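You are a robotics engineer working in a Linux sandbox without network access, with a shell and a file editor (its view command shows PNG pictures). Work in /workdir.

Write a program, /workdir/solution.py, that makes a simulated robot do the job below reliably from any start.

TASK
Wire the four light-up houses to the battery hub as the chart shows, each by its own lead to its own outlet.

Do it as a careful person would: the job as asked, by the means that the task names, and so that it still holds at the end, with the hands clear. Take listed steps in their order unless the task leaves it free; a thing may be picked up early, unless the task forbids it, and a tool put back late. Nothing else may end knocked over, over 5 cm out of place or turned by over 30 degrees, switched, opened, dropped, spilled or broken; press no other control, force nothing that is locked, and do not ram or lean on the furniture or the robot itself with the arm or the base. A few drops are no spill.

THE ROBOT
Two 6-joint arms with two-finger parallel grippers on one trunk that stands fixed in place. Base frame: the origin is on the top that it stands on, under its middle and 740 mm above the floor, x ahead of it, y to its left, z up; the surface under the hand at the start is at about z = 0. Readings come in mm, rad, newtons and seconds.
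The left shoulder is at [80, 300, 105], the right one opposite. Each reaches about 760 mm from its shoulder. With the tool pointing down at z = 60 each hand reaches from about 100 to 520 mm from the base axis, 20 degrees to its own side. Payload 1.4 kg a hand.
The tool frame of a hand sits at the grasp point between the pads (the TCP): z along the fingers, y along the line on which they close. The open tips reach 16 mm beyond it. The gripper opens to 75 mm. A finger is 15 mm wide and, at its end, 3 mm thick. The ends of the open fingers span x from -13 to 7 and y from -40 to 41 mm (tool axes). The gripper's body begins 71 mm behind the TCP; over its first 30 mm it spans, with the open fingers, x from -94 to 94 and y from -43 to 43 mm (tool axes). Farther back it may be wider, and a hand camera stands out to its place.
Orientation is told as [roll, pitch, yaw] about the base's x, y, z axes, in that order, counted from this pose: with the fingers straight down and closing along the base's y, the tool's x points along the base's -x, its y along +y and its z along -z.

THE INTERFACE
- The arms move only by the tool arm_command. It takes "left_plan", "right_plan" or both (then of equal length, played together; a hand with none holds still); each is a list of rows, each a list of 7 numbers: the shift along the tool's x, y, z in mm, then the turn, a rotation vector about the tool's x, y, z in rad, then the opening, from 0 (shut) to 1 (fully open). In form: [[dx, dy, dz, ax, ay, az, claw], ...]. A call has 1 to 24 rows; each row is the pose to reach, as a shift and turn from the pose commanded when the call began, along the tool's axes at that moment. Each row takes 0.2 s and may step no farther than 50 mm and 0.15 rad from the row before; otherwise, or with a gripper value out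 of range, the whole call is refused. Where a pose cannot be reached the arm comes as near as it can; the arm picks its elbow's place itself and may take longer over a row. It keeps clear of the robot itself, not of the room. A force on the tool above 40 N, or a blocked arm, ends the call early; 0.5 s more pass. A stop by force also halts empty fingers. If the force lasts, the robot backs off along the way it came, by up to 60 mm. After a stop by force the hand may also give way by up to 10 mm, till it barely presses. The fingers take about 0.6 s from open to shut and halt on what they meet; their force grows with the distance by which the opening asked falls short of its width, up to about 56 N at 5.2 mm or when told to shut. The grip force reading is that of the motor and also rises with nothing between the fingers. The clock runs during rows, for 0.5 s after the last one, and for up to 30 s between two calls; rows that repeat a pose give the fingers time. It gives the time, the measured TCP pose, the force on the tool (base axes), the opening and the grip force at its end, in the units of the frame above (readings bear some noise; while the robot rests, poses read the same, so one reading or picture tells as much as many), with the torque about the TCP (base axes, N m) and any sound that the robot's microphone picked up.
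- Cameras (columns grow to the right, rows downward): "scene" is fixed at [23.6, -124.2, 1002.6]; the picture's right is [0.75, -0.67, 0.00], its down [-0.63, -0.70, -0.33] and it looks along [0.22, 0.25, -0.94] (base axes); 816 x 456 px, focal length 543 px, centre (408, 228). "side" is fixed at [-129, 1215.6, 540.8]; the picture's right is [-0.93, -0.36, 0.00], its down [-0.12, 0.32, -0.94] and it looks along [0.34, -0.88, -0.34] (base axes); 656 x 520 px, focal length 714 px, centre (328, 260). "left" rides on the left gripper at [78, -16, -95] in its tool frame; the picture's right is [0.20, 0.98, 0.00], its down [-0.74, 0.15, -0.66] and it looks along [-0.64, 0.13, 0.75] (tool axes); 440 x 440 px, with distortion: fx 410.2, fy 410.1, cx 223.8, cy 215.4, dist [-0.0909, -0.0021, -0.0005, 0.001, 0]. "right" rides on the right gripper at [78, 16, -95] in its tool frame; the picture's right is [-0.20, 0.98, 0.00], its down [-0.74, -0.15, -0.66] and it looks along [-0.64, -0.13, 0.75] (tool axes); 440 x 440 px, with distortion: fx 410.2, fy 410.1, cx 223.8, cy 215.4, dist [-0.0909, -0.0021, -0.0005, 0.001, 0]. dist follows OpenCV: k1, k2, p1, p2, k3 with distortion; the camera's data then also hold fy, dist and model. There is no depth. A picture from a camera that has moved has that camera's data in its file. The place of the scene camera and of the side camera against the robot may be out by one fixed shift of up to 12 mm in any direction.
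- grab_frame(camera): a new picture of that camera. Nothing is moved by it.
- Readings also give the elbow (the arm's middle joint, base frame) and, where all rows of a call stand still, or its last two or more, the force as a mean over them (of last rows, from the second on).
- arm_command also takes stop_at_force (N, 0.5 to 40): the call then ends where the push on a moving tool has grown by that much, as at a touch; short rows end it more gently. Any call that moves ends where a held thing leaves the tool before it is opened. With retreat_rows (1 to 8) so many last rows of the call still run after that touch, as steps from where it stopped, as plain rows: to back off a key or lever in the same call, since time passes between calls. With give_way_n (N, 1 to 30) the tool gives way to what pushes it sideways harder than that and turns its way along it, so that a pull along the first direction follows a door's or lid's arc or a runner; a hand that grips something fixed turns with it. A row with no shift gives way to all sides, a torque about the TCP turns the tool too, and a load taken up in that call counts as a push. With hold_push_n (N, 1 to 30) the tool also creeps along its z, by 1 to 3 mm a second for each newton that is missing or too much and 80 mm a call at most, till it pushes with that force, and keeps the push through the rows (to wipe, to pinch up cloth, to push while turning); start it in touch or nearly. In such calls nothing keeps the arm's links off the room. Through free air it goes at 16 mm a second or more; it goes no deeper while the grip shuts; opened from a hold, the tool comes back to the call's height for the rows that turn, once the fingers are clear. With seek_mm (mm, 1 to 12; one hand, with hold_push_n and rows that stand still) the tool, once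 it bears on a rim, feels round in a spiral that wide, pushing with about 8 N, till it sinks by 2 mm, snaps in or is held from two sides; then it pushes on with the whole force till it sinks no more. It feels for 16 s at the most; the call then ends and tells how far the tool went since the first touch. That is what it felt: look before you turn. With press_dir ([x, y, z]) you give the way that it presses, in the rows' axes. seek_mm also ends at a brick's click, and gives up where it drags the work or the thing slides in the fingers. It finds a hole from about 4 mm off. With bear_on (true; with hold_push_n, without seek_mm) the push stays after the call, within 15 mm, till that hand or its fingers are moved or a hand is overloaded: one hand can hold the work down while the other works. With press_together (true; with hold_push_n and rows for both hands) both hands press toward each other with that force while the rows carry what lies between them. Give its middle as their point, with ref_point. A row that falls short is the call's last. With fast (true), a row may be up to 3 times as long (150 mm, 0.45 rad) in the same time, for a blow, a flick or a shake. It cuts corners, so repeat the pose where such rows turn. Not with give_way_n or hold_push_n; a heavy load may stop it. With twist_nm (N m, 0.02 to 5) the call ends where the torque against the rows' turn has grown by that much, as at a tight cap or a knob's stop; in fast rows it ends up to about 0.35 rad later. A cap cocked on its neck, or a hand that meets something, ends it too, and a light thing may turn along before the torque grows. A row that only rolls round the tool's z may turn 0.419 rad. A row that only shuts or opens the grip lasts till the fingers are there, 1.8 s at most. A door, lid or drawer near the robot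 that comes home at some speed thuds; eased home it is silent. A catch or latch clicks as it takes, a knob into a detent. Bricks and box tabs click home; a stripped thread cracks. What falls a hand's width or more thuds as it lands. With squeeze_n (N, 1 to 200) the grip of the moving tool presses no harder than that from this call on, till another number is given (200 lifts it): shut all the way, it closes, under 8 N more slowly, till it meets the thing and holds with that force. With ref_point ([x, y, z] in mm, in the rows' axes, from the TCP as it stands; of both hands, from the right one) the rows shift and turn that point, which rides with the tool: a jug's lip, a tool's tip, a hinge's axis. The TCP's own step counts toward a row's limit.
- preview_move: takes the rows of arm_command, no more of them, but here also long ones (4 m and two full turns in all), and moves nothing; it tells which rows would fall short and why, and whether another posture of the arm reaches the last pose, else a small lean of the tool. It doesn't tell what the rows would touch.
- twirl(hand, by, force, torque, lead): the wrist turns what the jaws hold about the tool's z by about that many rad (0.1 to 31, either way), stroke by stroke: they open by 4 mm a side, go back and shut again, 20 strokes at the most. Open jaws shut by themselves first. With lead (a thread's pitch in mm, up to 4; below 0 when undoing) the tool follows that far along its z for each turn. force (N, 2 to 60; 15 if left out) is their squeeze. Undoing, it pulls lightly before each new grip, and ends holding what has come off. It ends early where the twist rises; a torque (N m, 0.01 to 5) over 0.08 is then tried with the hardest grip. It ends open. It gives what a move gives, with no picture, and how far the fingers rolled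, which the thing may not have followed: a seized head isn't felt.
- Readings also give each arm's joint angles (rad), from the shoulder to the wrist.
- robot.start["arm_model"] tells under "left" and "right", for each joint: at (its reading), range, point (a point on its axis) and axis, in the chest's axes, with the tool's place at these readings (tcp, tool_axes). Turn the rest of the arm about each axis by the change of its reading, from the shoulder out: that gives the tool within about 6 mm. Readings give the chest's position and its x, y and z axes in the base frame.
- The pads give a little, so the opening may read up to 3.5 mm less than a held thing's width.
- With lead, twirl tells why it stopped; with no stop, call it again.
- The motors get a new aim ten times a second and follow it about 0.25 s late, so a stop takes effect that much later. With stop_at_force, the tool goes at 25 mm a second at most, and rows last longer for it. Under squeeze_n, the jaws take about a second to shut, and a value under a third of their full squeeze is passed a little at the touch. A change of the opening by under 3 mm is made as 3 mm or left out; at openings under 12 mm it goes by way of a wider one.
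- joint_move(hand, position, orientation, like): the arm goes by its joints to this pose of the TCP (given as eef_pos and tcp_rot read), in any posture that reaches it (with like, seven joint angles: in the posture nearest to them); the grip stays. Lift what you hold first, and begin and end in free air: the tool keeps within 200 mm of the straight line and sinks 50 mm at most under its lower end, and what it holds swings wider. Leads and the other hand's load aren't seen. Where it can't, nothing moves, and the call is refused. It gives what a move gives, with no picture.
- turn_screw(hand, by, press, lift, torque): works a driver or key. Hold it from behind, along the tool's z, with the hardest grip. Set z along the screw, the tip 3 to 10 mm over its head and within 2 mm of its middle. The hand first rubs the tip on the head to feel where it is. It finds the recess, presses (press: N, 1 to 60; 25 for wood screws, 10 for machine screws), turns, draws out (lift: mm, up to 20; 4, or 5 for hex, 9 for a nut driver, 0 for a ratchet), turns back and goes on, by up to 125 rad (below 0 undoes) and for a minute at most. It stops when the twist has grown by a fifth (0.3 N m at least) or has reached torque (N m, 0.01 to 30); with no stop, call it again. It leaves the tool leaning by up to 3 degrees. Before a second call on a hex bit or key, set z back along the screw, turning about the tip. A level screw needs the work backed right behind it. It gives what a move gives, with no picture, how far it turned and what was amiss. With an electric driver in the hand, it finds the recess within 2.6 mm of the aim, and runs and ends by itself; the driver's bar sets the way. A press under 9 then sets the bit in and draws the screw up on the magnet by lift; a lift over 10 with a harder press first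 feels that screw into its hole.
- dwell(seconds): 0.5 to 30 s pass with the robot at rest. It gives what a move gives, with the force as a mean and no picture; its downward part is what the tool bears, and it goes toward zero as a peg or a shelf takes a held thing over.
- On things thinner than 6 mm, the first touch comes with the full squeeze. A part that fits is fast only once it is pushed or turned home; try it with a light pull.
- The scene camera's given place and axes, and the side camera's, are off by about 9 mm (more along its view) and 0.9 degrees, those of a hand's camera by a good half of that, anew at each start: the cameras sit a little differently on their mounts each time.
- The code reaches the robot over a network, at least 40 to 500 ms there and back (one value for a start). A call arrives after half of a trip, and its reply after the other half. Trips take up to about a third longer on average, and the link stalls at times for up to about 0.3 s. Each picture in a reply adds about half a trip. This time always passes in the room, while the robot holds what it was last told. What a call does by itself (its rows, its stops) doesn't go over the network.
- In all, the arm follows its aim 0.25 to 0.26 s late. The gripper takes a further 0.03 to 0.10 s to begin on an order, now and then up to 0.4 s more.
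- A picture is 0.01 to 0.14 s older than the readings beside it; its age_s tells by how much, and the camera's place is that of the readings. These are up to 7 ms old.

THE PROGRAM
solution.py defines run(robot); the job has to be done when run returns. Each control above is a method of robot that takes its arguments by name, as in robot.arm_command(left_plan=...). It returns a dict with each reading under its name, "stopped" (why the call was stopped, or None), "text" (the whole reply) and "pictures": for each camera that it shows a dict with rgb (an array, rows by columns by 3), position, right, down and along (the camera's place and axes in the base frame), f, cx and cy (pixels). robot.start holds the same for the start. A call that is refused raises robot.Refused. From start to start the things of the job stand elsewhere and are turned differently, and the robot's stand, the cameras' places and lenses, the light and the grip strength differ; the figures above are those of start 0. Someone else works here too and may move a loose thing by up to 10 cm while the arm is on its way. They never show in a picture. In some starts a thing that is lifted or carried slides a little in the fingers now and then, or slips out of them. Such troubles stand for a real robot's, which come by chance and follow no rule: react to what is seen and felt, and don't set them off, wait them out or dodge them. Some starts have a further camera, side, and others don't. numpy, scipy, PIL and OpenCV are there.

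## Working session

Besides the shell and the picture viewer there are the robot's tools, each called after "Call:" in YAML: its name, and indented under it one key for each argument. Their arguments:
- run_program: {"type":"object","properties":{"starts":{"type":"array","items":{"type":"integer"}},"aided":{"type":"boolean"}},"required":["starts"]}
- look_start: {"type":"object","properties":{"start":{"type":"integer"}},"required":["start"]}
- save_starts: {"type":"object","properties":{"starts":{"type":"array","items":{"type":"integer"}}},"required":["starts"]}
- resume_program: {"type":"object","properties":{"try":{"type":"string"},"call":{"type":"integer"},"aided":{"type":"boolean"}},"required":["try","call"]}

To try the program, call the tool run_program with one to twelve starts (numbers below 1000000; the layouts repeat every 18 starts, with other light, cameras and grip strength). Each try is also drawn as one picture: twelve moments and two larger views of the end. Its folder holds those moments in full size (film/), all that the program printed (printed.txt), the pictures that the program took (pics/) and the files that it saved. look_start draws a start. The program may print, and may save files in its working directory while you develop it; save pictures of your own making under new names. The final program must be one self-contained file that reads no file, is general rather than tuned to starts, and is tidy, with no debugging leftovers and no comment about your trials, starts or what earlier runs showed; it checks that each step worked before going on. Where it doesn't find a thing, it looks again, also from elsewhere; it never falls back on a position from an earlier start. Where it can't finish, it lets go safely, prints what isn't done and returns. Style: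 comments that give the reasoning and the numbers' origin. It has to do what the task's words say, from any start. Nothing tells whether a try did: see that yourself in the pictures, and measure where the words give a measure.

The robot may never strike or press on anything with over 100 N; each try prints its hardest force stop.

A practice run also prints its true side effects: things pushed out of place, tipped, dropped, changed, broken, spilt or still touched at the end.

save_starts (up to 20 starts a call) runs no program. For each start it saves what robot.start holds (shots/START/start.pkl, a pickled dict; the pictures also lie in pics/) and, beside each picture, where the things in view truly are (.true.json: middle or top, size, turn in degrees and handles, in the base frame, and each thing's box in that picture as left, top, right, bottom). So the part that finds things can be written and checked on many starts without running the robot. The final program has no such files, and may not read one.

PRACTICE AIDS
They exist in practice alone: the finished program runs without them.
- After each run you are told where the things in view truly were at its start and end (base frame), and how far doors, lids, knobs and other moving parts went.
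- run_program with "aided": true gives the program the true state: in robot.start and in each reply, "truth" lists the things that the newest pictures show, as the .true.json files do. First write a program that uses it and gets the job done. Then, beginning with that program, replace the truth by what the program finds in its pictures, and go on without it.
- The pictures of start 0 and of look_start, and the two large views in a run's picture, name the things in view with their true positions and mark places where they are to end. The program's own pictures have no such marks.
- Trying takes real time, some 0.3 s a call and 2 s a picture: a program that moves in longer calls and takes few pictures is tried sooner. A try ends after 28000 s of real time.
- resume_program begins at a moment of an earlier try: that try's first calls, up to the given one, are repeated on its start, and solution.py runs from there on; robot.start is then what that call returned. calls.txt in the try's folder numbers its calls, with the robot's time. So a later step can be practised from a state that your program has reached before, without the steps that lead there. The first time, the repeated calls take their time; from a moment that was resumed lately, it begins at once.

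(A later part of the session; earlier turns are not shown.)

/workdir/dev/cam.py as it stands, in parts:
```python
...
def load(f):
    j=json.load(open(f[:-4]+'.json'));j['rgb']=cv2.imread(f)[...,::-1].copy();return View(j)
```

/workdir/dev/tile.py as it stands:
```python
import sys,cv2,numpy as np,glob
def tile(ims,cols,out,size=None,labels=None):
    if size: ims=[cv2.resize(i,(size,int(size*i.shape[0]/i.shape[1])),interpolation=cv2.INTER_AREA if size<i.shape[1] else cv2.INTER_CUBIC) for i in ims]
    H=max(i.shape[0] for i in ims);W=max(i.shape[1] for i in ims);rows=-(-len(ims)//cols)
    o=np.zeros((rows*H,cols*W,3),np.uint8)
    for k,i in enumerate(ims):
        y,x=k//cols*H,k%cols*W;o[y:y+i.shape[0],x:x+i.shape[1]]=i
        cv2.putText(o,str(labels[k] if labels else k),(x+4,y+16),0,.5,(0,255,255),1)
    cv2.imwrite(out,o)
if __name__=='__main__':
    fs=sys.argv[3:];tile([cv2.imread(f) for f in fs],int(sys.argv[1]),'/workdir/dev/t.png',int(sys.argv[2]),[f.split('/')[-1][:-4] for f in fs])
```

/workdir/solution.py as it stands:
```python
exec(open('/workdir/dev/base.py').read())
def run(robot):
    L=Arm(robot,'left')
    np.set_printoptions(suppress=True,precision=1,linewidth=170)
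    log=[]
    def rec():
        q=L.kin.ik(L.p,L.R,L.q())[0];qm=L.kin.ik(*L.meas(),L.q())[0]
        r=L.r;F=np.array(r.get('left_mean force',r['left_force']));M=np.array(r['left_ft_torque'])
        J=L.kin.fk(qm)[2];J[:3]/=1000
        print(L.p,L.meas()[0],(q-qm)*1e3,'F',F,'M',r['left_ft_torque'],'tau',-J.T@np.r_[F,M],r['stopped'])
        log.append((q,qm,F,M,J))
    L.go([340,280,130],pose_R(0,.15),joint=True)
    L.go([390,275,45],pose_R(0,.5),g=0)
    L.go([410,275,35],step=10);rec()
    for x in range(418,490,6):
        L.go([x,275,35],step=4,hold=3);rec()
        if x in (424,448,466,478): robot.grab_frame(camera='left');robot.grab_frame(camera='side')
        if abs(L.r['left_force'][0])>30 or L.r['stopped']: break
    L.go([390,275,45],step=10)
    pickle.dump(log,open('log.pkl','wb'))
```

View /workdir/dev/t.png

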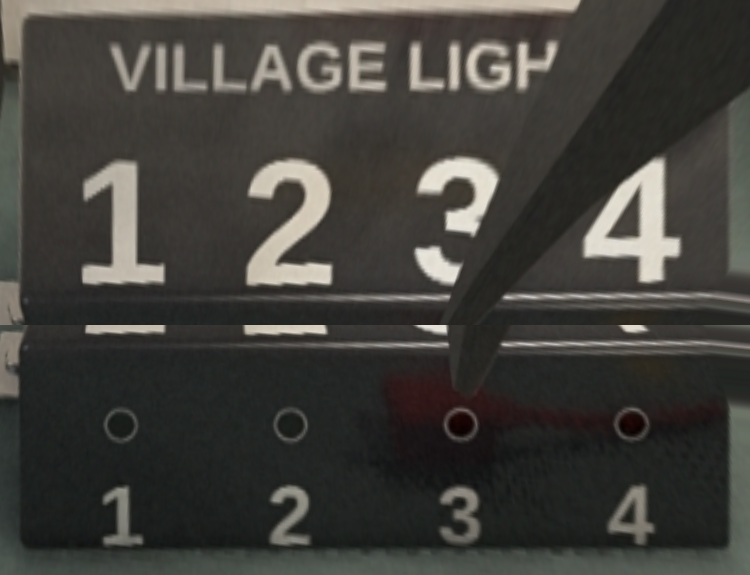

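```bash
cd /workdir; cat > parts/a_head.py <<'E'
"""Wires the four light-up houses to the battery hub as the chart shows.

Lengths are in mm, angles in rad, forces in N; places are in the base frame
unless a comment says otherwise.
"""
import itertools

import cv2
import numpy as np
from scipy.ndimage import gaussian_filter1d
from scipy.spatial.transform import Rotation

# ---------------------------------------------------------------- geometry

X, Y, Z = np.eye(3)
TOOL_DOWN = np.diag([-1.0, 1.0, -1.0])      # tool axes at roll = pitch = yaw = 0


def rot(vector):
    return cv2.Rodrigues(np.asarray(vector, float))[0]


def rotvec(matrix):
    return Rotation.from_matrix(matrix).as_rotvec()


def norm(vector):
    return float(np.linalg.norm(vector))


def wrap(angle):
    return (angle + np.pi) % (2 * np.pi) - np.pi


class Pose:
    """A place p and axes R (columns); a @ b chains two poses."""

    def __init__(self, p=(0, 0, 0), R=None):
        self.p = np.array(p, float)
        self.R = np.eye(3) if R is None else np.array(R, float)

    def __matmul__(self, other):
        return Pose(self.p + self.R @ other.p, self.R @ other.R)

    def inv(self):
        return Pose(-self.R.T @ self.p, self.R.T)

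    def at(self, points):
        return np.asarray(points, float) @ self.R.T + self.p

    def moved(self, shift):
        return Pose(self.p + shift, self.R)

    def toward(self, other, part):
        return Pose(self.p + part * (other.p - self.p),
                    rot(part * rotvec(other.R @ self.R.T)) @ self.R)

    @property
    def heading(self):
        return float(np.arctan2(self.R[1, 0], self.R[0, 0]))


def level(p, heading):
    return Pose(p, rot(Z * heading))

E
cat > parts/b_view.py <<'E'

# ---------------------------------------------------------------- pictures

def sample(image, uv):
    """The image's values at the pixel places uv (any shape, last axis 2)."""
    uv = np.asarray(uv, np.float32)
    grid = uv.reshape(-1, uv.shape[-2] if uv.ndim > 1 else 1, 2)
    out = cv2.remap(image, grid[..., 0], grid[..., 1], cv2.INTER_LINEAR,
                    borderMode=cv2.BORDER_CONSTANT, borderValue=0)
    return out.reshape(uv.shape[:-1] + image.shape[2:])


def ramp(value, low, high):
    return np.clip((value - low) / (high - low), 0, 1)


def camera_pose(picture):
    u, _, v = np.linalg.svd(np.array([picture[k] for k in ("right", "down", "along")], float))
    return Pose(picture["position"], (u @ v).T)


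class View:
    """One picture with its camera; colours are told against the green table,
    which takes out each camera's brightness and colour cast."""

    def __init__(self, picture, pose=None):
        self.pose = pose or camera_pose(picture)
        self.f = np.array([picture["f"], picture.get("fy", picture["f"])], float)
        self.c = np.array([picture["cx"], picture["cy"]], float) - 0.5
        self.dist = np.array(picture.get("dist", np.zeros(5)), float)
        self.rgb = np.asarray(picture["rgb"], np.float32)[..., :3]
        self.free = np.zeros(self.rgb.shape[:2], np.float32)    # 0 where hidden
        self.free[2:-2, 2:-2] = 1
        log = np.log(cv2.GaussianBlur(self.rgb, (0, 0), 0.8) + 4)
        red, blue, light = log[..., 0] - log[..., 1], log[..., 2] - log[..., 1], log[..., 1]
        # The table is the commonest mid-bright colour that lacks red.
        table = (red > -0.3) & (red < -0.045) & (abs(blue + 0.04) < 0.13) & (light > 4.1)
        if table.sum() > 500:
            tone = [np.median(v[table]) for v in (red, blue, light)]
        else:
            tone = [-0.1, -0.04, 4.8]
        self.red, self.blue, self.light = red - tone[0], blue - tone[1], light - tone[2]
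        self.rgb = self.rgb * np.float32(125 / np.exp(tone[2]))
        self.maps = {}

    def project(self, points):
        local = (np.asarray(points, float) - self.pose.p) @ self.pose.R
        depth = np.maximum(local[..., 2], 1)
        x, y = local[..., 0] / depth, local[..., 1] / depth
        k1, k2, p1, p2, k3 = self.dist
        r = np.minimum(x * x + y * y, 1.5)
        gain = 1 + r * (k1 + r * (k2 + r * k3))
        return np.stack([x * gain + 2 * p1 * x * y + p2 * (r + 2 * x * x),
                         y * gain + 2 * p2 * x * y + p1 * (r + 2 * y * y)], -1) * self.f + self.c

    def ray(self, uv):
        lens = np.array([[self.f[0], 0, self.c[0]], [0, self.f[1], self.c[1]], [0, 0, 1]])
        flat = cv2.undistortPoints(np.asarray(uv, float).reshape(-1, 1, 2), lens, self.dist)[:, 0]
        return (np.c_[flat, np.ones(len(flat))] @ self.pose.R.T).reshape(np.shape(uv)[:-1] + (3,))

    def on_level(self, uv, z):
        """Where the rays through uv meet the height z."""
        ray = self.ray(uv)
        return self.pose.p + ray * (z - self.pose.p[2]) / np.minimum(ray[..., 2:], -0.02)

    def scale(self, point):
        """Pixels per mm at a point."""
        return self.f[0] / max((point - self.pose.p) @ self.pose.R[:, 2], 1)

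    def sees(self, points):
        return sample(self.free, self.project(points)) > 0.9

    def hide(self, parts, margin):
        """Marks as hidden what lies behind these convex parts."""
        for part in parts:
            hull = cv2.convexHull(np.clip(self.project(part), -3000, 3000).round().astype(np.int32))
            cv2.fillConvexPoly(self.free, hull, 0)
            if margin:
                cv2.polylines(self.free, [hull], True, 0, 2 * margin)

    def likeness(self, colour):
        """0 to 1 for each pixel. In logs against the table, (red, blue) is about
        (1.2, -0.1) for red, (0.35, -1.3) for yellow, (-0.4, 0.6) for blue and
        (0.15, 0) for white, in light and in shade."""
        if colour not in self.maps:
            red, blue, light = self.red, self.blue, self.light
            if colour == "red":
                like = ramp(red, 0.4, 0.8) * ramp(blue, -0.9, -0.6)
            elif colour == "yellow":
                like = ramp(blue, -0.4, -0.8) * ramp(red, 0.9, 0.7)
            elif colour == "blue":
                like = ramp(blue, 0.18, 0.4) * ramp(red, 0.05, -0.1)
            elif colour == "green":
                like = ramp(red, -0.15, -0.35) * ramp(blue, 0.1, -0.05)
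            elif colour == "black":
                like = ramp(light, -0.45, -0.75) * ramp(np.hypot(red - 0.15, blue), 0.4, 0.25)
            else:
                like = (ramp(red + 0.12 * np.clip(light, 0, 1), 0.04, 0.11) * ramp(red, 0.42, 0.3)
                        * ramp(abs(blue), 0.28, 0.17) * ramp(light, -0.6, -0.35))
            self.maps[colour] = like.astype(np.float32)
        return self.maps[colour]


# ---------------------------------------------------------------- fitting a shape to edges
# A shape gives, for a view and a pose, groups of (points in its own frame,
# their normals in the picture, a scorer). A scorer rates each step of the
# profiles that run along the normals, half a pixel apart.

def slope(profile, order=1):
    return gaussian_filter1d(profile, 1.4, axis=1, order=order, mode="nearest") * 2 ** order


def contrast(view, uv):
    return np.linalg.norm(slope(sample(view.rgb, uv)), axis=2) / 1.7


def darker(view, uv):
    change = slope(sample(view.rgb, uv))
    return np.linalg.norm(change, axis=2) / 1.7 * (change @ [1, 0.5, 0.5] < 0)


def thin_line(view, uv):
    return np.maximum(-slope(sample(view.rgb, uv).mean(axis=2), 2), 0)


def leaving(colour):
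    """Scores edges at which this colour ends."""
    def scorer(view, uv):
        like = sample(view.likeness(colour), uv)
        drop = -gaussian_filter1d(like, 3.0, axis=1, order=1, mode="nearest") * 7.5
        return contrast(view, uv) * ramp(drop, 0.05, 0.6)
    return scorer


class Lines:
    """Printed or moulded edges: segments (from, to, a direction to the dark side)."""

    def __init__(self, segments, scorer=darker, gap=1.5):
        rows = []
        for a, b, dark in segments:
            a, b = np.array(a, float), np.array(b, float)
            count = max(1, round(norm(b - a) / gap))
            rows += [(a + (b - a) * (k + 0.5) / count, (b - a) / norm(b - a), dark) for k in range(count)]
        self.points, self.along, self.dark = (np.array(v, float) for v in zip(*rows))
        self.scorer = scorer

    def __call__(self, view, pose):
        uv, ahead, aside = (view.project(pose.at(self.points + 0.2 * v)) for v in (0, self.along, self.dark))
        normal = (ahead - uv)[:, ::-1] * [1, -1]
        normal /= np.linalg.norm(normal, axis=1, keepdims=True) + 1e-9
        normal *= np.sign(((aside - uv) * normal).sum(axis=1, keepdims=True))
        return self.points, normal, self.scorer


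def loop(corners, facing):
    """The segments of a closed outline, light inside if it runs anticlockwise
    as seen from the side that it faces."""
    corners = np.asarray(corners, float)
    return [(a, b, np.cross(b - a, facing) / norm(b - a)) for a, b in zip(corners, np.roll(corners, -1, axis=0))]


def silhouette(view, pose, part, gap=2.5, behind=()):
    """Points and normals along the outline of a convex part, without those
    that fall on the parts named in behind."""
    def hull(vertices):
        uv = view.project(pose.at(vertices)).astype(np.float32)
        order = cv2.convexHull(uv, returnPoints=False)[:, 0]
        order = np.r_[order, order[0]]
        return uv[order].astype(float), vertices[order]

    def normals(uv):
        normal = np.diff(uv, axis=0)[:, ::-1] * [1, -1]
        return normal / (np.linalg.norm(normal, axis=1, keepdims=True) + 1e-9)

    uv, vertices = hull(part)
    length = np.r_[0, np.cumsum(np.linalg.norm(np.diff(uv, axis=0), axis=1) + 1e-9)]
    steps = np.arange(length[-1] * 1e-4, length[-1], max(gap, length[-1] / 400))
    side = np.searchsorted(length, steps) - 1
    share = ((steps - length[side]) / np.diff(length)[side])[:, None]
    points = vertices[side] + share * (vertices[side + 1] - vertices[side])
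    places = uv[side] + share * (uv[side + 1] - uv[side])
    keep = np.ones(len(steps), bool)
    for other in behind:
        rim = hull(other)[0]
        out = normals(rim)
        keep &= (places @ out.T - (rim[:-1] * out).sum(axis=1)).max(axis=1) > 1.5
    return points[keep], normals(uv)[side][keep]


def find_edges(view, groups, pose, reach):
    """For each visible point of a shape: the best edge within reach pixels."""
    steps = np.arange(-reach - 3, reach + 3.1, 0.5)
    found = []
    for number, (points, normal, scorer) in enumerate(groups):
        uv = view.project(pose.at(points))
        seen = sample(view.free, uv) > 0.9 if len(uv) else np.zeros(0, bool)
        if not seen.any():
            continue
        points, normal, uv = points[seen], normal[seen], uv[seen]
        path = uv[:, None] + steps[:, None] * normal[:, None]
        beside = 0.6 * normal[:, None, ::-1] * [1, -1]
        score = (scorer(view, path + beside) + scorer(view, path - beside)) / 2
        peak = (score >= np.roll(score, 1, 1)) & (score >= np.roll(score, -1, 1)) & (abs(steps) <= reach)
        rating = np.sqrt(score) * peak * sample(view.free, path) * np.exp(-0.5 * (steps / reach) ** 2)
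        rows, best = np.arange(len(uv)), rating.argmax(axis=1).clip(1, len(steps) - 2)
        a, b, c = (score[rows, best + k] for k in (-1, 0, 1))
        offset = steps[best] + 0.5 * np.clip((a - c) / (2 * (a - 2 * b + c) - 1e-9), -1, 1)
        # Grain makes slopes of up to 2 grey levels a pixel.
        trust = ramp(b, 1.5, 5) * (rating[rows, best] > 0)
        found.append((points, normal, uv + offset[:, None] * normal, trust, np.full(len(uv), number)))
    return [np.concatenate(v) for v in zip(*found)] if found else None


class Fit:
    """A fitted pose. count: visible points; support: the share of them that lie
    on an edge; shares: the same for each group; spread: the pose's covariance."""

    def __init__(self, pose, count=0, support=0.0, shares=None, spread=None):
        self.pose, self.count, self.support = pose, count, support
        self.shares, self.spread = shares or {}, spread


def fit_shape(view, shape, guess, doubt, reaches=(6, 4, 3, 2, 2), axes=None, begin=None):
    """Robust least squares on the edges. doubt holds the guess's standard
    errors (3 shifts, 3 turns) along axes, by default the base's."""
    frame = np.kron(np.eye(2), np.eye(3) if axes is None else axes)
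    prior = frame @ np.diag(1 / np.square(doubt)) @ frame.T
    pose = begin or guess
    for reach in reaches:
        found = find_edges(view, shape(view, pose), pose, reach)
        if found is None:
            return Fit(guess)
        points, normal, target, trust, group = found
        for _ in range(4):
            world = pose.at(points)
            uv = view.project(world)
            miss = ((uv - target) * normal).sum(axis=1)
            gain = np.stack([((view.project(world + 0.1 * e) - uv) * normal).sum(axis=1) / 0.1
                             for e in (X, Y, Z)], axis=1)
            gain = np.c_[gain, np.cross(world - pose.p, gain)]
            # Neighbouring points err alike, so each counts as if 0.7 px off.
            weight = trust / (1 + (miss / (0.3 * reach)) ** 2) / 0.7 ** 2
            info = gain.T @ (gain * weight[:, None]) + prior
            astray = np.r_[pose.p - guess.p, rotvec(pose.R @ guess.R.T)]
            step = -np.linalg.solve(info, gain.T @ (weight * miss) + prior @ astray)
            pose = Pose(pose.p + step[:3], rot(step[3:]) @ pose.R)
    good = trust * (abs(miss) < 1.0)
    shares = {int(g): float(good[group == g].mean()) for g in np.unique(group)}
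    return Fit(pose, len(good), float(good.mean()), shares, np.linalg.inv(info))


def slide(view, shape, pose, radius, step=2):
    """Slides a shape's light-to-dark edges over the picture by up to radius
    pixels. Gives the best score and the shift in pixels."""
    if "slopes" not in view.maps:
        grey = cv2.GaussianBlur(np.log(view.rgb @ np.float32([0.6, 0.3, 0.1]) + 25), (0, 0), 1.3)
        dx, dy = cv2.Sobel(grey, -1, 1, 0) / 8, cv2.Sobel(grey, -1, 0, 1) / 8
        size = np.hypot(dx, dy) + 1e-6
        layers = []
        for angle in np.arange(12) * np.pi / 6:
            agree = ramp(-(dx * np.cos(angle) + dy * np.sin(angle)) / size, 0.6, 0.9)
            layer = (ramp(size, 0.008, 0.04) * agree * view.free).astype(np.float32)
            layers.append(np.pad(cv2.GaussianBlur(cv2.dilate(layer, np.ones((3, 3))), (0, 0), 1.0), 1))
        view.maps["slopes"] = np.array(layers)
    layers = view.maps["slopes"]
    groups = [g for g in shape(view, pose) if g[2] is not thin_line]
    points, normal = (np.concatenate([g[k] for g in groups]) for k in (0, 1))
    every = max(1, len(points) // 150)
    uv = view.project(pose.at(points[::every])).round().astype(int) + 1
    layer = np.round(np.arctan2(normal[::every, 1], normal[::every, 0]) * 6 / np.pi).astype(int) % 12
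    shifts = np.arange(-radius, radius + 1, step)
    cols = np.clip(uv[:, 0, None] + shifts, 0, layers.shape[2] - 1)
    rows = np.clip(uv[:, 1, None] + shifts, 0, layers.shape[1] - 1)
    score = layers[layer[:, None, None], rows[:, :, None], cols[:, None, :]].mean(axis=0)
    row, col = np.unravel_index(score.argmax(), score.shape)
    return float(score[row, col]), np.array([shifts[col], shifts[row]], float)

E
cat > parts/c_shapes.py <<'E'

# ---------------------------------------------------------------- the things' shapes
# All sizes were measured in hand-camera pictures, scaled by the plug's 15 mm.

def box(low, high):
    return np.array(list(itertools.product(*zip(low, high))), float)


def circle(centre, radius, count=16):
    """Round the x axis, anticlockwise as seen from -x."""
    angle = np.arange(count) * 2 * np.pi / count
    return np.c_[np.zeros(count), -np.cos(angle), np.sin(angle)] * radius + centre


def rounded_box(half, radius):
    ways = np.array([w for w in itertools.product(range(4), repeat=3) if max(w) == 3], float)
    ways /= np.linalg.norm(ways, axis=1, keepdims=True)
    return np.vstack([signs * (np.array(half) - radius + radius * ways) for signs in box([-1] * 3, [1] * 3)])


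# A plug's frame lies in the middle of its body, x along the pin.
PLUG_HALF, PLUG_FRONT, PIN_TIP = 7.5, 14.0, 23.0
PLUG_BODY = rounded_box((PLUG_FRONT, PLUG_HALF, PLUG_HALF), 2.5)
PLUG_PIN = np.vstack([circle(X * PLUG_FRONT, 2.5), circle(X * (PIN_TIP - 1), 2.5), circle(X * PIN_TIP, 1.9)])
PLUG_BOOT = np.vstack([circle(-X * PLUG_FRONT, 3.7), circle(-X * 23, 2.8)])
BODY, BOOT, PIN = range(3)


def plug_shape(colour):
    def shape(view, pose):
        boot, normal = silhouette(view, pose, PLUG_BOOT, 2, [PLUG_BODY])
        flank = boot[:, 0] > -22.5      # the cord goes on from the boot's end
        return [(*silhouette(view, pose, PLUG_BODY, 2.5, [PLUG_BOOT, PLUG_PIN]), leaving(colour)),
                (boot[flank], normal[flank], leaving(colour)),
                (*silhouette(view, pose, PLUG_PIN, 1.5, [PLUG_BODY]), contrast)]
    return shape


def finger_parts(width):
    """Both fingers in the tool's frame, each as a tip and a root: flat on the
    camera's side, wedge-shaped ahead and outside."""
    tip = [(7, 0, 15), (7, 2.5, 16), (1.5, 0, 15), (1.5, 2.5, 16), (-4, 0, 9), (-4, 3.5, 9),
           (7, 0, -8), (7, 8, -8), (-17, 0, -8), (-17, 5, -8)]
    root = [(7, 0, -8), (7, 8, -8), (-17, 0, -8), (-17, 5, -8), (7, 23, -49), (7, 23, -58),
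            (7, 3, -58), (-42, 1, -42), (-42, 8, -42), (-42, 8, -58)]
    return [(np.array(part, float) + Y * width / 2) * [1, side, 1] for part in (tip, root) for side in (-1, 1)]


def finger_shape(width):
    parts = finger_parts(width)

    def shape(view, pose):
        groups = []
        for part in parts[:2]:
            points, normal = silhouette(view, pose, part, 2)
            groups.append((points[points[:, 2] > -4], -normal[points[:, 2] > -4], darker))
        return groups
    return shape


# The digits printed on the hub and the chart, 100 high: x, y of their outlines.
DIGITS = {
    1: [[36, 0, 36, 15, 13, 15, 13, 100, -5, 100, -30, 84, -30, 68, -6, 83, -6, 15, -31, 15, -31, 0]],
    2: [[35, 0, 35, 16, -12, 16, -4, 26, 23, 50, 31, 63, 33, 71, 32, 82, 29, 89, 21, 96, 9, 101, -10, 101,
         -21, 96, -29, 89, -35, 73, -14, 72, -10, 82, 0, 86, 10, 82, 13, 71, 7, 60, -19, 36, -31, 22,
         -35, 14, -35, 0]],
    3: [[29, 9, 35, 23, 34, 34, 27, 46, 11, 51, 23, 56, 30, 64, 33, 75, 30, 86, 24, 94, 13, 100, -6, 101,
         -18, 98, -30, 89, -35, 74, -15, 73, -12, 81, -5, 85, 3, 85, 9, 82, 12, 74, 11, 67, 5, 60, -11, 59,
         -11, 43, 1, 42, 10, 39, 14, 33, 14, 25, 9, 17, 0, 15, -12, 18, -17, 29, -37, 27, -35, 19, -29, 8,
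         -15, 0, 5, -1, 23, 4]],
    4: [[26, 20, 40, 20, 40, 35, 26, 35, 26, 100, 4, 100, -38, 35, -38, 20, 7, 20, 7, 0, 26, 0],
        [7, 35, -22, 35, 8, 82]],
}


def digit_outlines(digit, foot, up):
    """A digit that stands on foot and reads from -x; up is as long as it is high."""
    outlines = [np.reshape(outline, (-1, 2)) / 100 for outline in DIGITS[digit]]
    return [foot - np.outer(o[:, 0], Y * norm(up)) + np.outer(o[:, 1], up) for o in outlines]


def digit_edges(digit, foot, up):
    return [s for o in digit_outlines(digit, foot, up) for s in loop(o, np.cross(-Y, up) / norm(up))]


# The frames of the hub and the houses lie on the table under the middle of the
# face with the sockets; x points into that face.
SOCKET_Z = 30.0
OUTLET_GAP, HUB_HALF, HUB_TOP = 40.0, 84.0, 48.0
PLINTH_HALF, PLINTH_TOP, PLINTH_DEPTH = 41.0, 48.0, 82.0
FRONT_X, FRONT_HALF, EAVES_Z = 49.0, 34.0, 108.0


def outlet(number):
    return np.array([0, (2.5 - number) * OUTLET_GAP, SOCKET_Z])


def make_hub(z0=1.4, h0=13.6, x1=3.8, h1=29.0, top=HUB_TOP, ring=3.65, sz=SOCKET_Z, dy0=0, dy1=0):
    ys = [Y * outlet(n)[1] for n in range(5)]
    return [
        Lines([s for n in DIGITS for s in digit_edges(n, ys[n] + Z * z0 + Y * dy0, Z * h0)]),
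        Lines([s for n in DIGITS for s in digit_edges(n, ys[n] + [x1, dy1, top], X * h1)], gap=3),
        Lines([s for n in DIGITS for s in loop(circle(ys[n] + Z * sz, ring, 24), -X)], thin_line)]


HUB_LINES = make_hub()


def hub_shape(view, pose):
    return [lines(view, pose) for lines in HUB_LINES]


def make_house(half=PLINTH_HALF, top=PLINTH_TOP, sz=SOCKET_Z, hole=3.3, fx=FRONT_X, fh=FRONT_HALF, dh=7.8, dz=80.5, wh=7.4, w0=99, w1=113.5):
    plinth = box((0, -half, 0), (PLINTH_DEPTH, half, top))
    socket = Lines(loop(circle(Z * sz, hole, 24)[::-1], -X))
    front = Lines([((fx, -fh, top), (fx, fh, top), Z)], gap=2.5)
    trim = Lines(loop([(fx, -dh, top), (fx, dh, top), (fx, dh, dz), (fx, -dh, dz)], -X)[1:]
                 + loop([(fx, wh, w0), (fx, -wh, w0), (fx, -wh, w1), (fx, wh, w1)], -X), gap=2.5)

    def shape(view, pose):
        points, normal = silhouette(view, pose, plinth, 4)
        near = points[:, 0] < 30     # farther back, neighbours and the chart lie behind it
        return [socket(view, pose), (points[near], normal[near], darker), front(view, pose), trim(view, pose)]
    return shape


house_shape = make_house()

E
cat > dev/lib.py <<'E'
import glob,json,pickle,sys,os,time
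for f in sorted(glob.glob('/workdir/parts/*.py')): exec(compile(open(f).read(),f,'exec'))
sys.path.insert(0,'/workdir/dev')
from tile import tile
np.set_printoptions(suppress=True,precision=2,linewidth=170)
def loadpic(f):
    j=json.load(open(f[:-4]+'.json'));j['rgb']=cv2.imread(f)[...,::-1].copy();return j
def tool_of(r,side): return Pose(r[side+'_eef_pos'],Rotation.from_euler('xyz',r[side+'_tcp_rot']).as_matrix()@TOOL_DOWN)
def draw(view,items,z=2,crop=None,mask=True):
    im=np.clip(view.rgb,0,255).astype(np.uint8)[...,::-1].copy()
    if mask: im[(view.free<.5)&(cv2.dilate(view.free,np.ones((3,3)))>.5)]=(255,128,0)
    pts=[]
    for shape,pose in items:
        f=find_edges(view,shape(view,pose),pose,2)
        if f is None: continue
        P,n,t,tr,g=f;uv=view.project(pose.at(P));pts+=list(zip(uv,(tr>.5)&(abs(((uv-t)*n).sum(1))<1)))
    lo=np.zeros(2,int)
    if crop and pts:
        U=np.array([p[0] for p in pts]);lo=np.maximum(U.min(0)-crop,0).astype(int);hi=(U.max(0)+crop).astype(int);im=im[lo[1]:hi[1],lo[0]:hi[0]]
    im=cv2.resize(im,None,fx=z,fy=z,interpolation=cv2.INTER_CUBIC)
    for q,o in pts: cv2.circle(im,tuple(((q-lo+.5)*z).astype(int).tolist()),1,(0,255,0) if o else (255,0,255),-1)
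    return im
def joint_cal(items,make,params,free,iters=4,reach=2.5):
    """items: [view,pose,extra]; refine poses and the shape's parameters together"""
    for it in range(iters):
        H=np.zeros((len(free),len(free)));b=np.zeros(len(free));sup=[]
        for item in items:
            v,pose,ex=item;sh=make(ex,**params);fit=fit_shape(v,sh,pose,[50,50,50,.1,.1,.1],(reach,2));item[1]=pose=fit.pose;sup.append(fit.support)
            P,n,t,tr,g=find_edges(v,sh(v,pose),pose,reach);W=pose.at(P);uv=v.project(W);m=((uv-t)*n).sum(1)
            G=np.stack([((v.project(W+.1*e)-uv)*n).sum(1)/.1 for e in (X,Y,Z)],1);G=np.c_[G,np.cross(W-pose.p,G)]
            D=[]
            for k in free:
                g2=make(ex,**dict(params,**{k:params[k]+.1}))(v,pose);d=np.zeros(len(P))
                for gi,(P2,n2,_) in enumerate(g2):
                    s=g==gi
                    if not s.any() or not len(P2): continue
                    u2=v.project(pose.at(P2));j=(np.linalg.norm(uv[s][:,None]-u2,axis=2)+20*(1-n[s]@n2.T)).argmin(1)
                    d[s]=np.clip(((u2[j]-uv[s])*(n[s]+n2[j])/2).sum(1)/.1,-8,8)
                D.append(d)
            D=np.array(D).T;w=tr/(1+(m/.6)**2);A=G.T@(G*w[:,None])+np.diag([1e-4]*3+[50]*3);B=G.T@(D*w[:,None]);Ai=np.linalg.inv(A)
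            H+=D.T@(D*w[:,None])-B.T@Ai@B;b+=D.T@(w*m)-B.T@Ai@(G.T@(w*m))
        st=-np.linalg.solve(H+np.eye(len(free))*.5,b)
        for k,s in zip(free,st): params[k]=round(float(params[k]+np.clip(s,-1,1)),2)
        print(params,'support',np.round(np.mean(sup),3),np.round(np.min(sup),2))
    return params
E
cat > dev/cal2.py <<'E'
exec(open('/workdir/dev/lib.py').read())
st=pickle.load(open('shots/0/start.pkl','rb'));mount=tool_of(st,'left').inv()@camera_pose(st['pictures']['left'])
def hand(f,w,delta=np.zeros(3)):
    v=View(loadpic(f));v.tool=v.pose@mount.inv();v.pose=v.pose.moved(-v.tool.R@delta);return v
ims=[]
for f,w in (('031',75),('022',38),('017',75),('019',38),('033',75)):
    v=hand(f'runs/003_start0/pics/{f}_left.png',w);sh=finger_shape(w)
    s,d=slide(v,sh,v.tool,24,1);tip=v.tool.at([5,0,10]);p=v.tool.moved(v.pose.R[:,:2]@d/v.scale(tip))
    fit=fit_shape(v,sh,v.tool,[5,5,5,.003,.003,.003],begin=p)
    print(f,s,d,fit.support,v.tool.R.T@(fit.pose.at([5,0,10])-tip))
    v.hide([fit.pose.at(P) for P in finger_parts(w)],3)
    fr=v.free.copy();v.free[:]=1;im=draw(v,[(sh,fit.pose)],z=2,mask=False);im[cv2.resize(((fr<.5)&(cv2.dilate(fr,np.ones((3,3)))>.5)).astype(np.uint8),None,fx=2,fy=2)>0]=(255,128,0);ims.append(im[240:])
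tile(ims[:2],2,'dev/t.png')
E
python3 dev/cal2.py
```

```text
031 0.6394500732421875 [12. 10.] 0.5953658819198608 [-3.6   3.73  8.54]
022 0.7647315263748169 [ 2. 24.] 0.4932493269443512 [-4.77  2.24 -0.54]
017 0.6147716045379639 [13.  8.] 0.567375898361206 [-2.71  4.11  4.92]
019 0.7596529722213745 [7. 4.] 0.6371632218360901 [-3.95  3.7   7.41]
033 0.6269633173942566 [12. 10.] 0.6000609397888184 [-3.54  3.74  8.51]
```

View /workdir/dev/t.png

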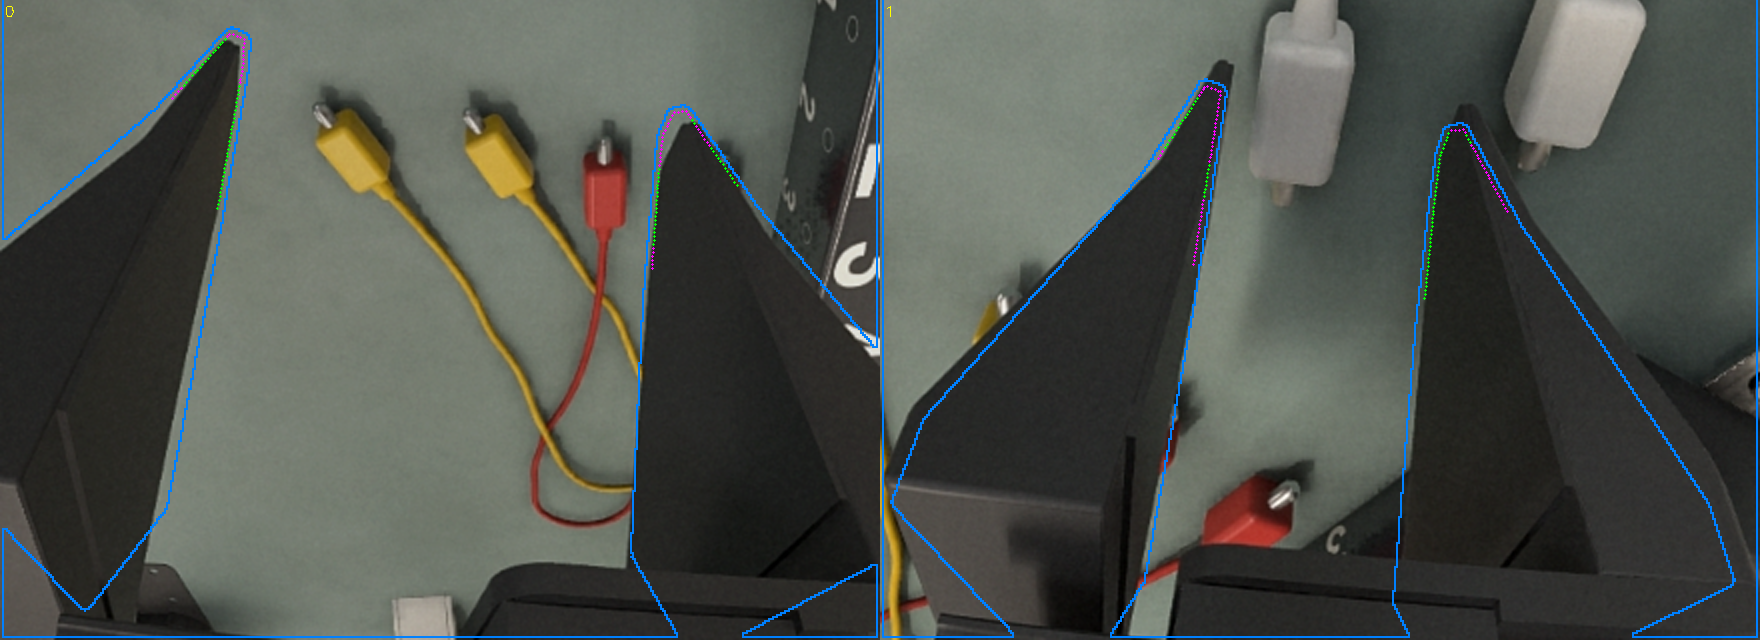

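```bash
cd /workdir; cat > parts/e_arm.py <<'E'

# ---------------------------------------------------------------- the arms

class Trouble(Exception):
    """A step did not work; it may be tried again."""


class Kinematics:
    """The six real joints of an arm (the model's third is a dummy)."""
    USED = [0, 1, 3, 4, 5, 6]

    def __init__(self, start, side):
        model = start["arm_model"][side]
        chest = Pose(start["chest position"], Rotation.from_matrix(np.array(start["chest axes"]).T).as_matrix())
        self.home, self.range = (np.array(model[k])[self.USED] for k in ("at", "range"))
        self.points = chest.at(np.array(model["point"])[self.USED])
        self.axes = np.array(model["axis"])[self.USED] @ chest.R.T
        self.axes /= np.linalg.norm(self.axes, axis=1, keepdims=True)
        self.tool = chest @ Pose(model["tcp"], Rotation.from_matrix(np.array(model["tool_axes"]).T).as_matrix())
        self.base = self.points[0] * [1, 1, 0]

    def forward(self, q):
        """The tool's pose and its Jacobian."""
        link, points, axes = Pose(), [], []
        for point, axis, angle in zip(self.points, self.axes, q - self.home):
            points.append(link.at(point))
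            axes.append(link.R @ axis)
            turn = rot(axis * angle)
            link = link @ Pose(point - turn @ point, turn)
        tool = link @ self.tool
        return tool, np.vstack([np.cross(axes, tool.p - np.array(points)).T, np.array(axes).T])

    def solve(self, goal, q=None):
        """Joint angles for a pose, and how far (rad) they keep from the joints'
        ends and from a stretched elbow; below 0 if it is out of reach."""
        if q is None:
            q = self.home.copy()
            out = goal.p - self.base
            bearing = np.arctan2(out[1], out[0])
            q[0] += (bearing - np.arctan2(*(self.tool.p - self.base)[1::-1])) * self.axes[0, 2]
            q[5] += wrap(np.arctan2(-goal.R[0, 1], goal.R[1, 1]) - bearing) * self.axes[5, 2]
        for _ in range(25):
            tool, jacobian = self.forward(q)
            miss = np.r_[(goal.p - tool.p) / 200, rotvec(goal.R @ tool.R.T)]
            if abs(miss).max() < 5e-5:
                # The elbow is straight at 2.9 rad.
                return q, min((q - self.range[:, 0]).min(), (self.range[:, 1] - q).min(), 2.6 - q[2])
            jacobian[:3] /= 200
            step = np.linalg.solve(jacobian.T @ jacobian + 2e-4 * np.eye(6), jacobian.T @ miss)
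            q = q + step * min(1, 0.4 / abs(step).max())
        return q, -1.0


class Arm:
    """Moves one arm. Its joints are springs with dry friction: each stops short
    of its aim by a lag that depends on the way it turns. The aim is led by that
    lag, and the lag is learnt from the readings as the arm goes."""
    # Measured by turning each joint to and fro, and by pressing on a plinth.
    LAG = np.array([[-8, -24, -20, -16, -14, -15], [8, 18, 14, 16, 14, 15]]) / 1000
    STIFFNESS = np.array([80, 80, 80, 10, 10, 10]) * 1000.0     # N mm / rad

    def __init__(self, robot, side):
        self.robot, self.side, self.reading = robot, side, robot.start
        self.kin = Kinematics(robot.start, side)
        self.lag = self.LAG.copy()
        self.aim = self.tool()          # the pose last commanded
        self.opening = 75.0
        self.mount = self.tool().inv() @ camera_pose(robot.start["pictures"][side])
        self.eye_error = np.zeros(3)    # how the camera is off its stated place, in tool axes

    def read(self, name):
        return np.array(self.reading[f"{self.side}_{name}"], float)

    def tool(self):
        return Pose(self.read("eef_pos"), Rotation.from_euler("xyz", self.read("tcp_rot")).as_matrix() @ TOOL_DOWN)

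    def joints(self, pose=None):
        return self.kin.solve(pose or self.tool(), self.read("joint angles")[self.kin.USED])[0]

    def play(self, aims, opening=None, **options):
        """Sends these aims as rows, with more between where a step is too long."""
        self.opening = self.opening if opening is None else opening
        rows, last = [], self.aim
        for aim in aims:
            count = int(max(norm(aim.p - last.p) / 48, norm(rotvec(aim.R @ last.R.T)) / 0.14)) + 1
            rows += [last.toward(aim, (k + 1) / count) for k in range(count)]
            last = aim
        for first in range(0, len(rows), 24):
            part = rows[first:first + 24]
            steps = [self.aim.inv() @ aim for aim in part]
            plan = [[float(v) for v in (*s.p, *rotvec(s.R), self.opening / 75)] for s in steps]
            self.reading = self.robot.arm_command(**{f"{self.side}_plan": plan}, **options)
            self.aim = part[-1]
            short = [k for k in self.reading if k.startswith(f"{self.side} hand")]
            if self.reading["stopped"] or short:
                self.aim = self.tool()
                raise Trouble(f"the {self.side} arm was held up: {self.reading['stopped'] or self.reading[short[0]]}")

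    def lead(self, turn):
        """How far ahead to aim each joint for this turn; a joint that is to stay
        is aimed at the middle of its slack, where it does not creep."""
        way = np.where(abs(turn) > 0.0008, np.sign(turn), 0)
        return self.lag.mean(axis=0) + 0.9 * way * (self.lag[1] - self.lag[0]) / 2

    def route(self, goal, speed, straight):
        """Joint angles row by row from here to the goal, easing in and out."""
        tool, q = self.tool(), self.joints()
        end, room = self.kin.solve(goal, q if straight else None)
        if room < 0.02:
            raise Trouble(f"out of the {self.side} arm's reach")
        # A radian counts as the 250 mm from the wrist to the fingertips.
        length = max(norm(goal.p - tool.p), 250 * abs(end - q).max())
        count = int(np.ceil(max(1.5 * length / (0.2 * speed), 0.55 * length ** 0.5)))
        route = [q]
        for k in range(1, count + 1):
            share = (1 - np.cos(np.pi * k / count)) / 2
            if straight:
                step, room = self.kin.solve(tool.toward(goal, share), route[-1])
                if room < 0:
                    raise Trouble(f"the way is out of the {self.side} arm's reach")
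            route.append(step if straight else q + share * (end - q))
        return np.array(route)

    def move(self, goal, speed=200, straight=True, opening=None, learn=True):
        route = self.route(goal, speed, straight)
        turns = [route[min(k + 2, len(route) - 1)] - route[max(k - 3, 0)] for k in range(1, len(route))]
        if norm(route[-1] - route[0]) < 0.15:
            turns = [route[-1] - route[0]] * len(turns)
        low, high = self.kin.range.T
        aims = [np.clip(q + self.lead(turn), low + 0.01, high - 0.01) for q, turn in zip(route[1:], turns)]
        self.play([self.kin.forward(q)[0] for q in aims + aims[-1:]], opening)
        if learn:
            lags = (aims[-1] - self.joints() - 0.1 * self.lag.mean(axis=0)) / 0.9
            for joint in np.flatnonzero(abs(turns[-1]) > 0.0008):
                way = int(turns[-1][joint] > 0)
                usual = self.LAG[way, joint]
                self.lag[way, joint] += 0.6 * (np.clip(lags[joint], usual - 0.02, usual + 0.02) - self.lag[way, joint])

    def look(self):
        """A picture from this hand; view.tool is the tool's pose at that moment."""
        picture = self.robot.grab_frame(camera=self.side)["pictures"][self.side]
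        stated = camera_pose(picture)
        tool = stated @ self.mount.inv()
        view = View(picture, stated.moved(tool.R @ self.eye_error))
        view.tool, view.width = tool, float(self.read("grip_width"))
        return view

E
cat > dev/build.py <<'E'
import glob,sys
s=''.join(open(f).read() for f in sorted(glob.glob('/workdir/parts/*.py')))
for f in sys.argv[1:]: s+='\n\n'+open(f).read()
open('/workdir/solution.py','w').write(s.rstrip()+'\n')
E
cat > dev/x_collect.py <<'E'
import pickle
def hand_pose(p,heading,tilt): return Pose(p,rot(Z*heading)@rot(-Y*tilt)@TOOL_DOWN)
def run(robot):
    np.set_printoptions(suppress=True,precision=1,linewidth=170)
    pics=[];A={s:Arm(robot,s) for s in ('left','right')}
    def pic(a,tag):
        r=robot.grab_frame(camera=a.side);pics.append(dict(r['pictures'][a.side],tag=tag,side=a.side,mount=(a.mount.p,a.mount.R),width=float(a.read('grip_width')),truth=r.get('truth'),read=a.reading))
    for s,sg in (('right',-1),('left',1)):
        a=A[s]
        a.move(hand_pose([370,sg*293,150],0,.1))
        a.move(hand_pose([200,sg*200,110],-sg*1.3,0),straight=False)
        for w in (75,45,28,15):
            a.play([a.aim]*4,w);pic(a,'finger')
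        a.move(hand_pose([230,sg*230,170],-sg*.3,.1),straight=False,opening=75)
        if s=='right':
            for y in (-250,-130,0):
                a.move(hand_pose([340,y,140],0,.15),straight=False);pic(a,'row')
            a.move(hand_pose([230,-380,170],-.4,.1),straight=False)
    a=A['left']
    for y in (520,390,260,130,0):
        a.move(hand_pose([340,y,140],0,.15),straight=False);pic(a,'row')
    a.move(hand_pose([250,100,200],0,.7),straight=False);pic(a,'chart')
    a.play([a.aim]*4,0);pic(a,'chart')
    rs=np.random.RandomState(1)
    for k in range(6):
        g=hand_pose([360+rs.randn()*15,150+rs.randn()*15,70+rs.randn()*5],rs.randn()*.1,.2)
        a.move(g,straight=k>0,opening=75)
        for j in range(4):
            print(k,j,a.tool().p-g.p,(a.joints()-a.joints(g))*1e3)
            if j<3: a.move(g,30)
        if k%2==0: pic(a,'near')
    print(a.lag*1e3)
    pickle.dump(pics,open('pics.pkl','wb'))
E
python3 dev/build.py dev/x_collect.py
```

```text
(no output)
```

Call:
run_program:
  starts: [1]
  aided: true

```text
start 1: the program ran to its end; ended at 97 s after 70 calls; force stops 0; side effects: none; picture: runs/007_start1/film.png
truly, at the start (base frame, mm): yellow lead middle [330.0, -153.0, 3.0]; yellow plug middle [220.0, -53.0, 8.0], turned -140.0 degrees; yellow plug middle [265.0, -42.0, 8.0], turned -96.0 degrees; white lead middle [382.0, 233.0, 2.0]; white plug middle [316.0, 113.0, 8.0], turned -127.0 degrees; white plug middle [360.0, 99.0, 8.0], turned -140.0 degrees; red lead middle [363.0, -141.0, 4.0]; red plug middle [357.0, 6.0, 8.0], turned -167.0 degrees; red plug middle [396.0, -14.0, 8.0], turned -171.0 degrees; blue lead middle [212.0, 220.0, 2.0]; blue plug middle [153.0, 85.0, 8.0], turned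 -108.0 degrees; blue plug middle [200.0, 89.0, 8.0], turned -111.0 degrees; tall turned pedestal middle [405.0, -355.0, 36.0], turned 0.0 degrees; lamp post middle [490.0, -348.0, 41.0], turned 0.0 degrees; short turned pedestal middle [330.0, -365.0, 26.0], turned 0.0 degrees; gold deer middle [410.0, -442.0, 28.0], turned -95.0 degrees
truly, at the end (base frame, mm): yellow lead middle [330.0, -153.0, 3.0]; yellow plug middle [220.0, -53.0, 8.0], turned -140.0 degrees; yellow plug middle [265.0, -42.0, 8.0], turned -96.0 degrees; white lead middle [382.0, 233.0, 2.0]; white plug middle [316.0, 113.0, 8.0], turned -127.0 degrees; white plug middle [360.0, 99.0, 8.0], turned -140.0 degrees; red lead middle [363.0, -141.0, 4.0]; red plug middle [357.0, 6.0, 8.0], turned -167.0 degrees; red plug middle [396.0, -14.0, 8.0], turned -171.0 degrees; blue lead middle [212.0, 220.0, 2.0]; blue plug middle [153.0, 85.0, 8.0], turned -108.0 degrees; blue plug middle [200.0, 89.0, 8.0], turned -111.0 degrees; snow roof middle [252.0, -395.0, 24.0], turned -87.0 degrees; short turned pedestal middle [330.0, -365.0, 26.0], turned 0.0 degrees; short turned pedestal middle [330.0, -442.0, 26.0], turned 0.0 degrees; checked village house middle [250.0, -532.0, 53.0], turned -91.0 degrees
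0 0 [-5.8  1.7  2.9] [  4.1 -15.    8.2  17.8   6.7  15.8]
0 1 [-6.3  1.6  3.4] [ 4.2 -5.5 -6.6 35.4  5.5 16.8]
0 2 [-8.4  2.2  0. ] [ 1.8  3.2 -4.4 39.3 -6.3 -0.6]
0 3 [-7.2  3.8 -1.6] [-1.2 -3.4 10.7 21.  -0.6 -0.1]
1 0 [-1.1  1.2 -2.1] [ 1.  10.  -5.4 11.6  6.1  3.5]
1 1 [ 5.3  0.3 -1.3] [ -9.4   5.6  -1.9 -17.7  -6.5 -14.2]
1 2 [ 0.9  0.9 -1.7] [-1.6  7.1 -2.8  1.2  4.4  1.9]
1 3 [ 0.7 -0.1 -1.5] [-0.3  6.6 -2.8 -1.  -1.2 -9.8]
2 0 [ 0.8 -1.  -0. ] [ 0.3 -1.8  2.6 -7.5 -2.3 -0. ]
2 1 [-0.1 -1.2 -0.4] [ 5.3  1.1  0.3 -2.3  4.4  0.2]
2 2 [-0.6  0.2  1.1] [ 0.  -2.1 -1.7  4.8 -0.2  0.1]
2 3 [-0.3 -0.8 -1.4] [ 3.4  0.8  4.7 -5.9  2.3  0.4]
3 0 [-1.2 -1.1 -0.5] [ 3.5  3.6 -2.6  4.8 -1.9  1.8]
3 1 [-0.1  1.   0.5] [-3.4  2.1 -4.7  7.4 -1.6  0.9]
3 2 [-0.3 -0.7  0.3] [ 2.1 -3.8  3.5 -4.1 -0.4 -0.2]
3 3 [ 0.   0.4 -1.1] [-2.1  0.4  3.8 -4.  -2.2 -0.1]
4 0 [0.6 0.9 0.3] [-3.8  2.5 -4.3  4.1 -2.  -2.8]
4 1 [0.1 0.8 0.7] [-1.6  0.2 -3.   4.9  1.4  1.3]
4 2 [-0.9 -1.  -1.7] [ 2.9 -0.1  7.  -7.3 -2.5 -1.4]
4 3 [ 0.2  1.3 -0.9] [-3.   0.7  2.7 -1.6  1.2 -0.1]
5 0 [ 0.6 -2.   1.2] [ 8.1 -0.8 -3.9 -0.5  7.5  6.3]
5 1 [-0.2  0.3 -0.2] [-0.8 -0.2  1.1 -0.4 -1.2 -4. ]
5 2 [ 1.6 -1.6  1.4] [ 4.   2.1 -8.   0.3  2.3 -2.7]
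5 3 [ 0.3 -0.4  0.9] [ 0.3 -2.2 -1.   0.1  0.7  5.7]
[[ -8.  -26.7 -22.5 -14.4 -14.2 -15.2]
 [  4.   24.2  16.   17.8  11.9  10.9]]
```

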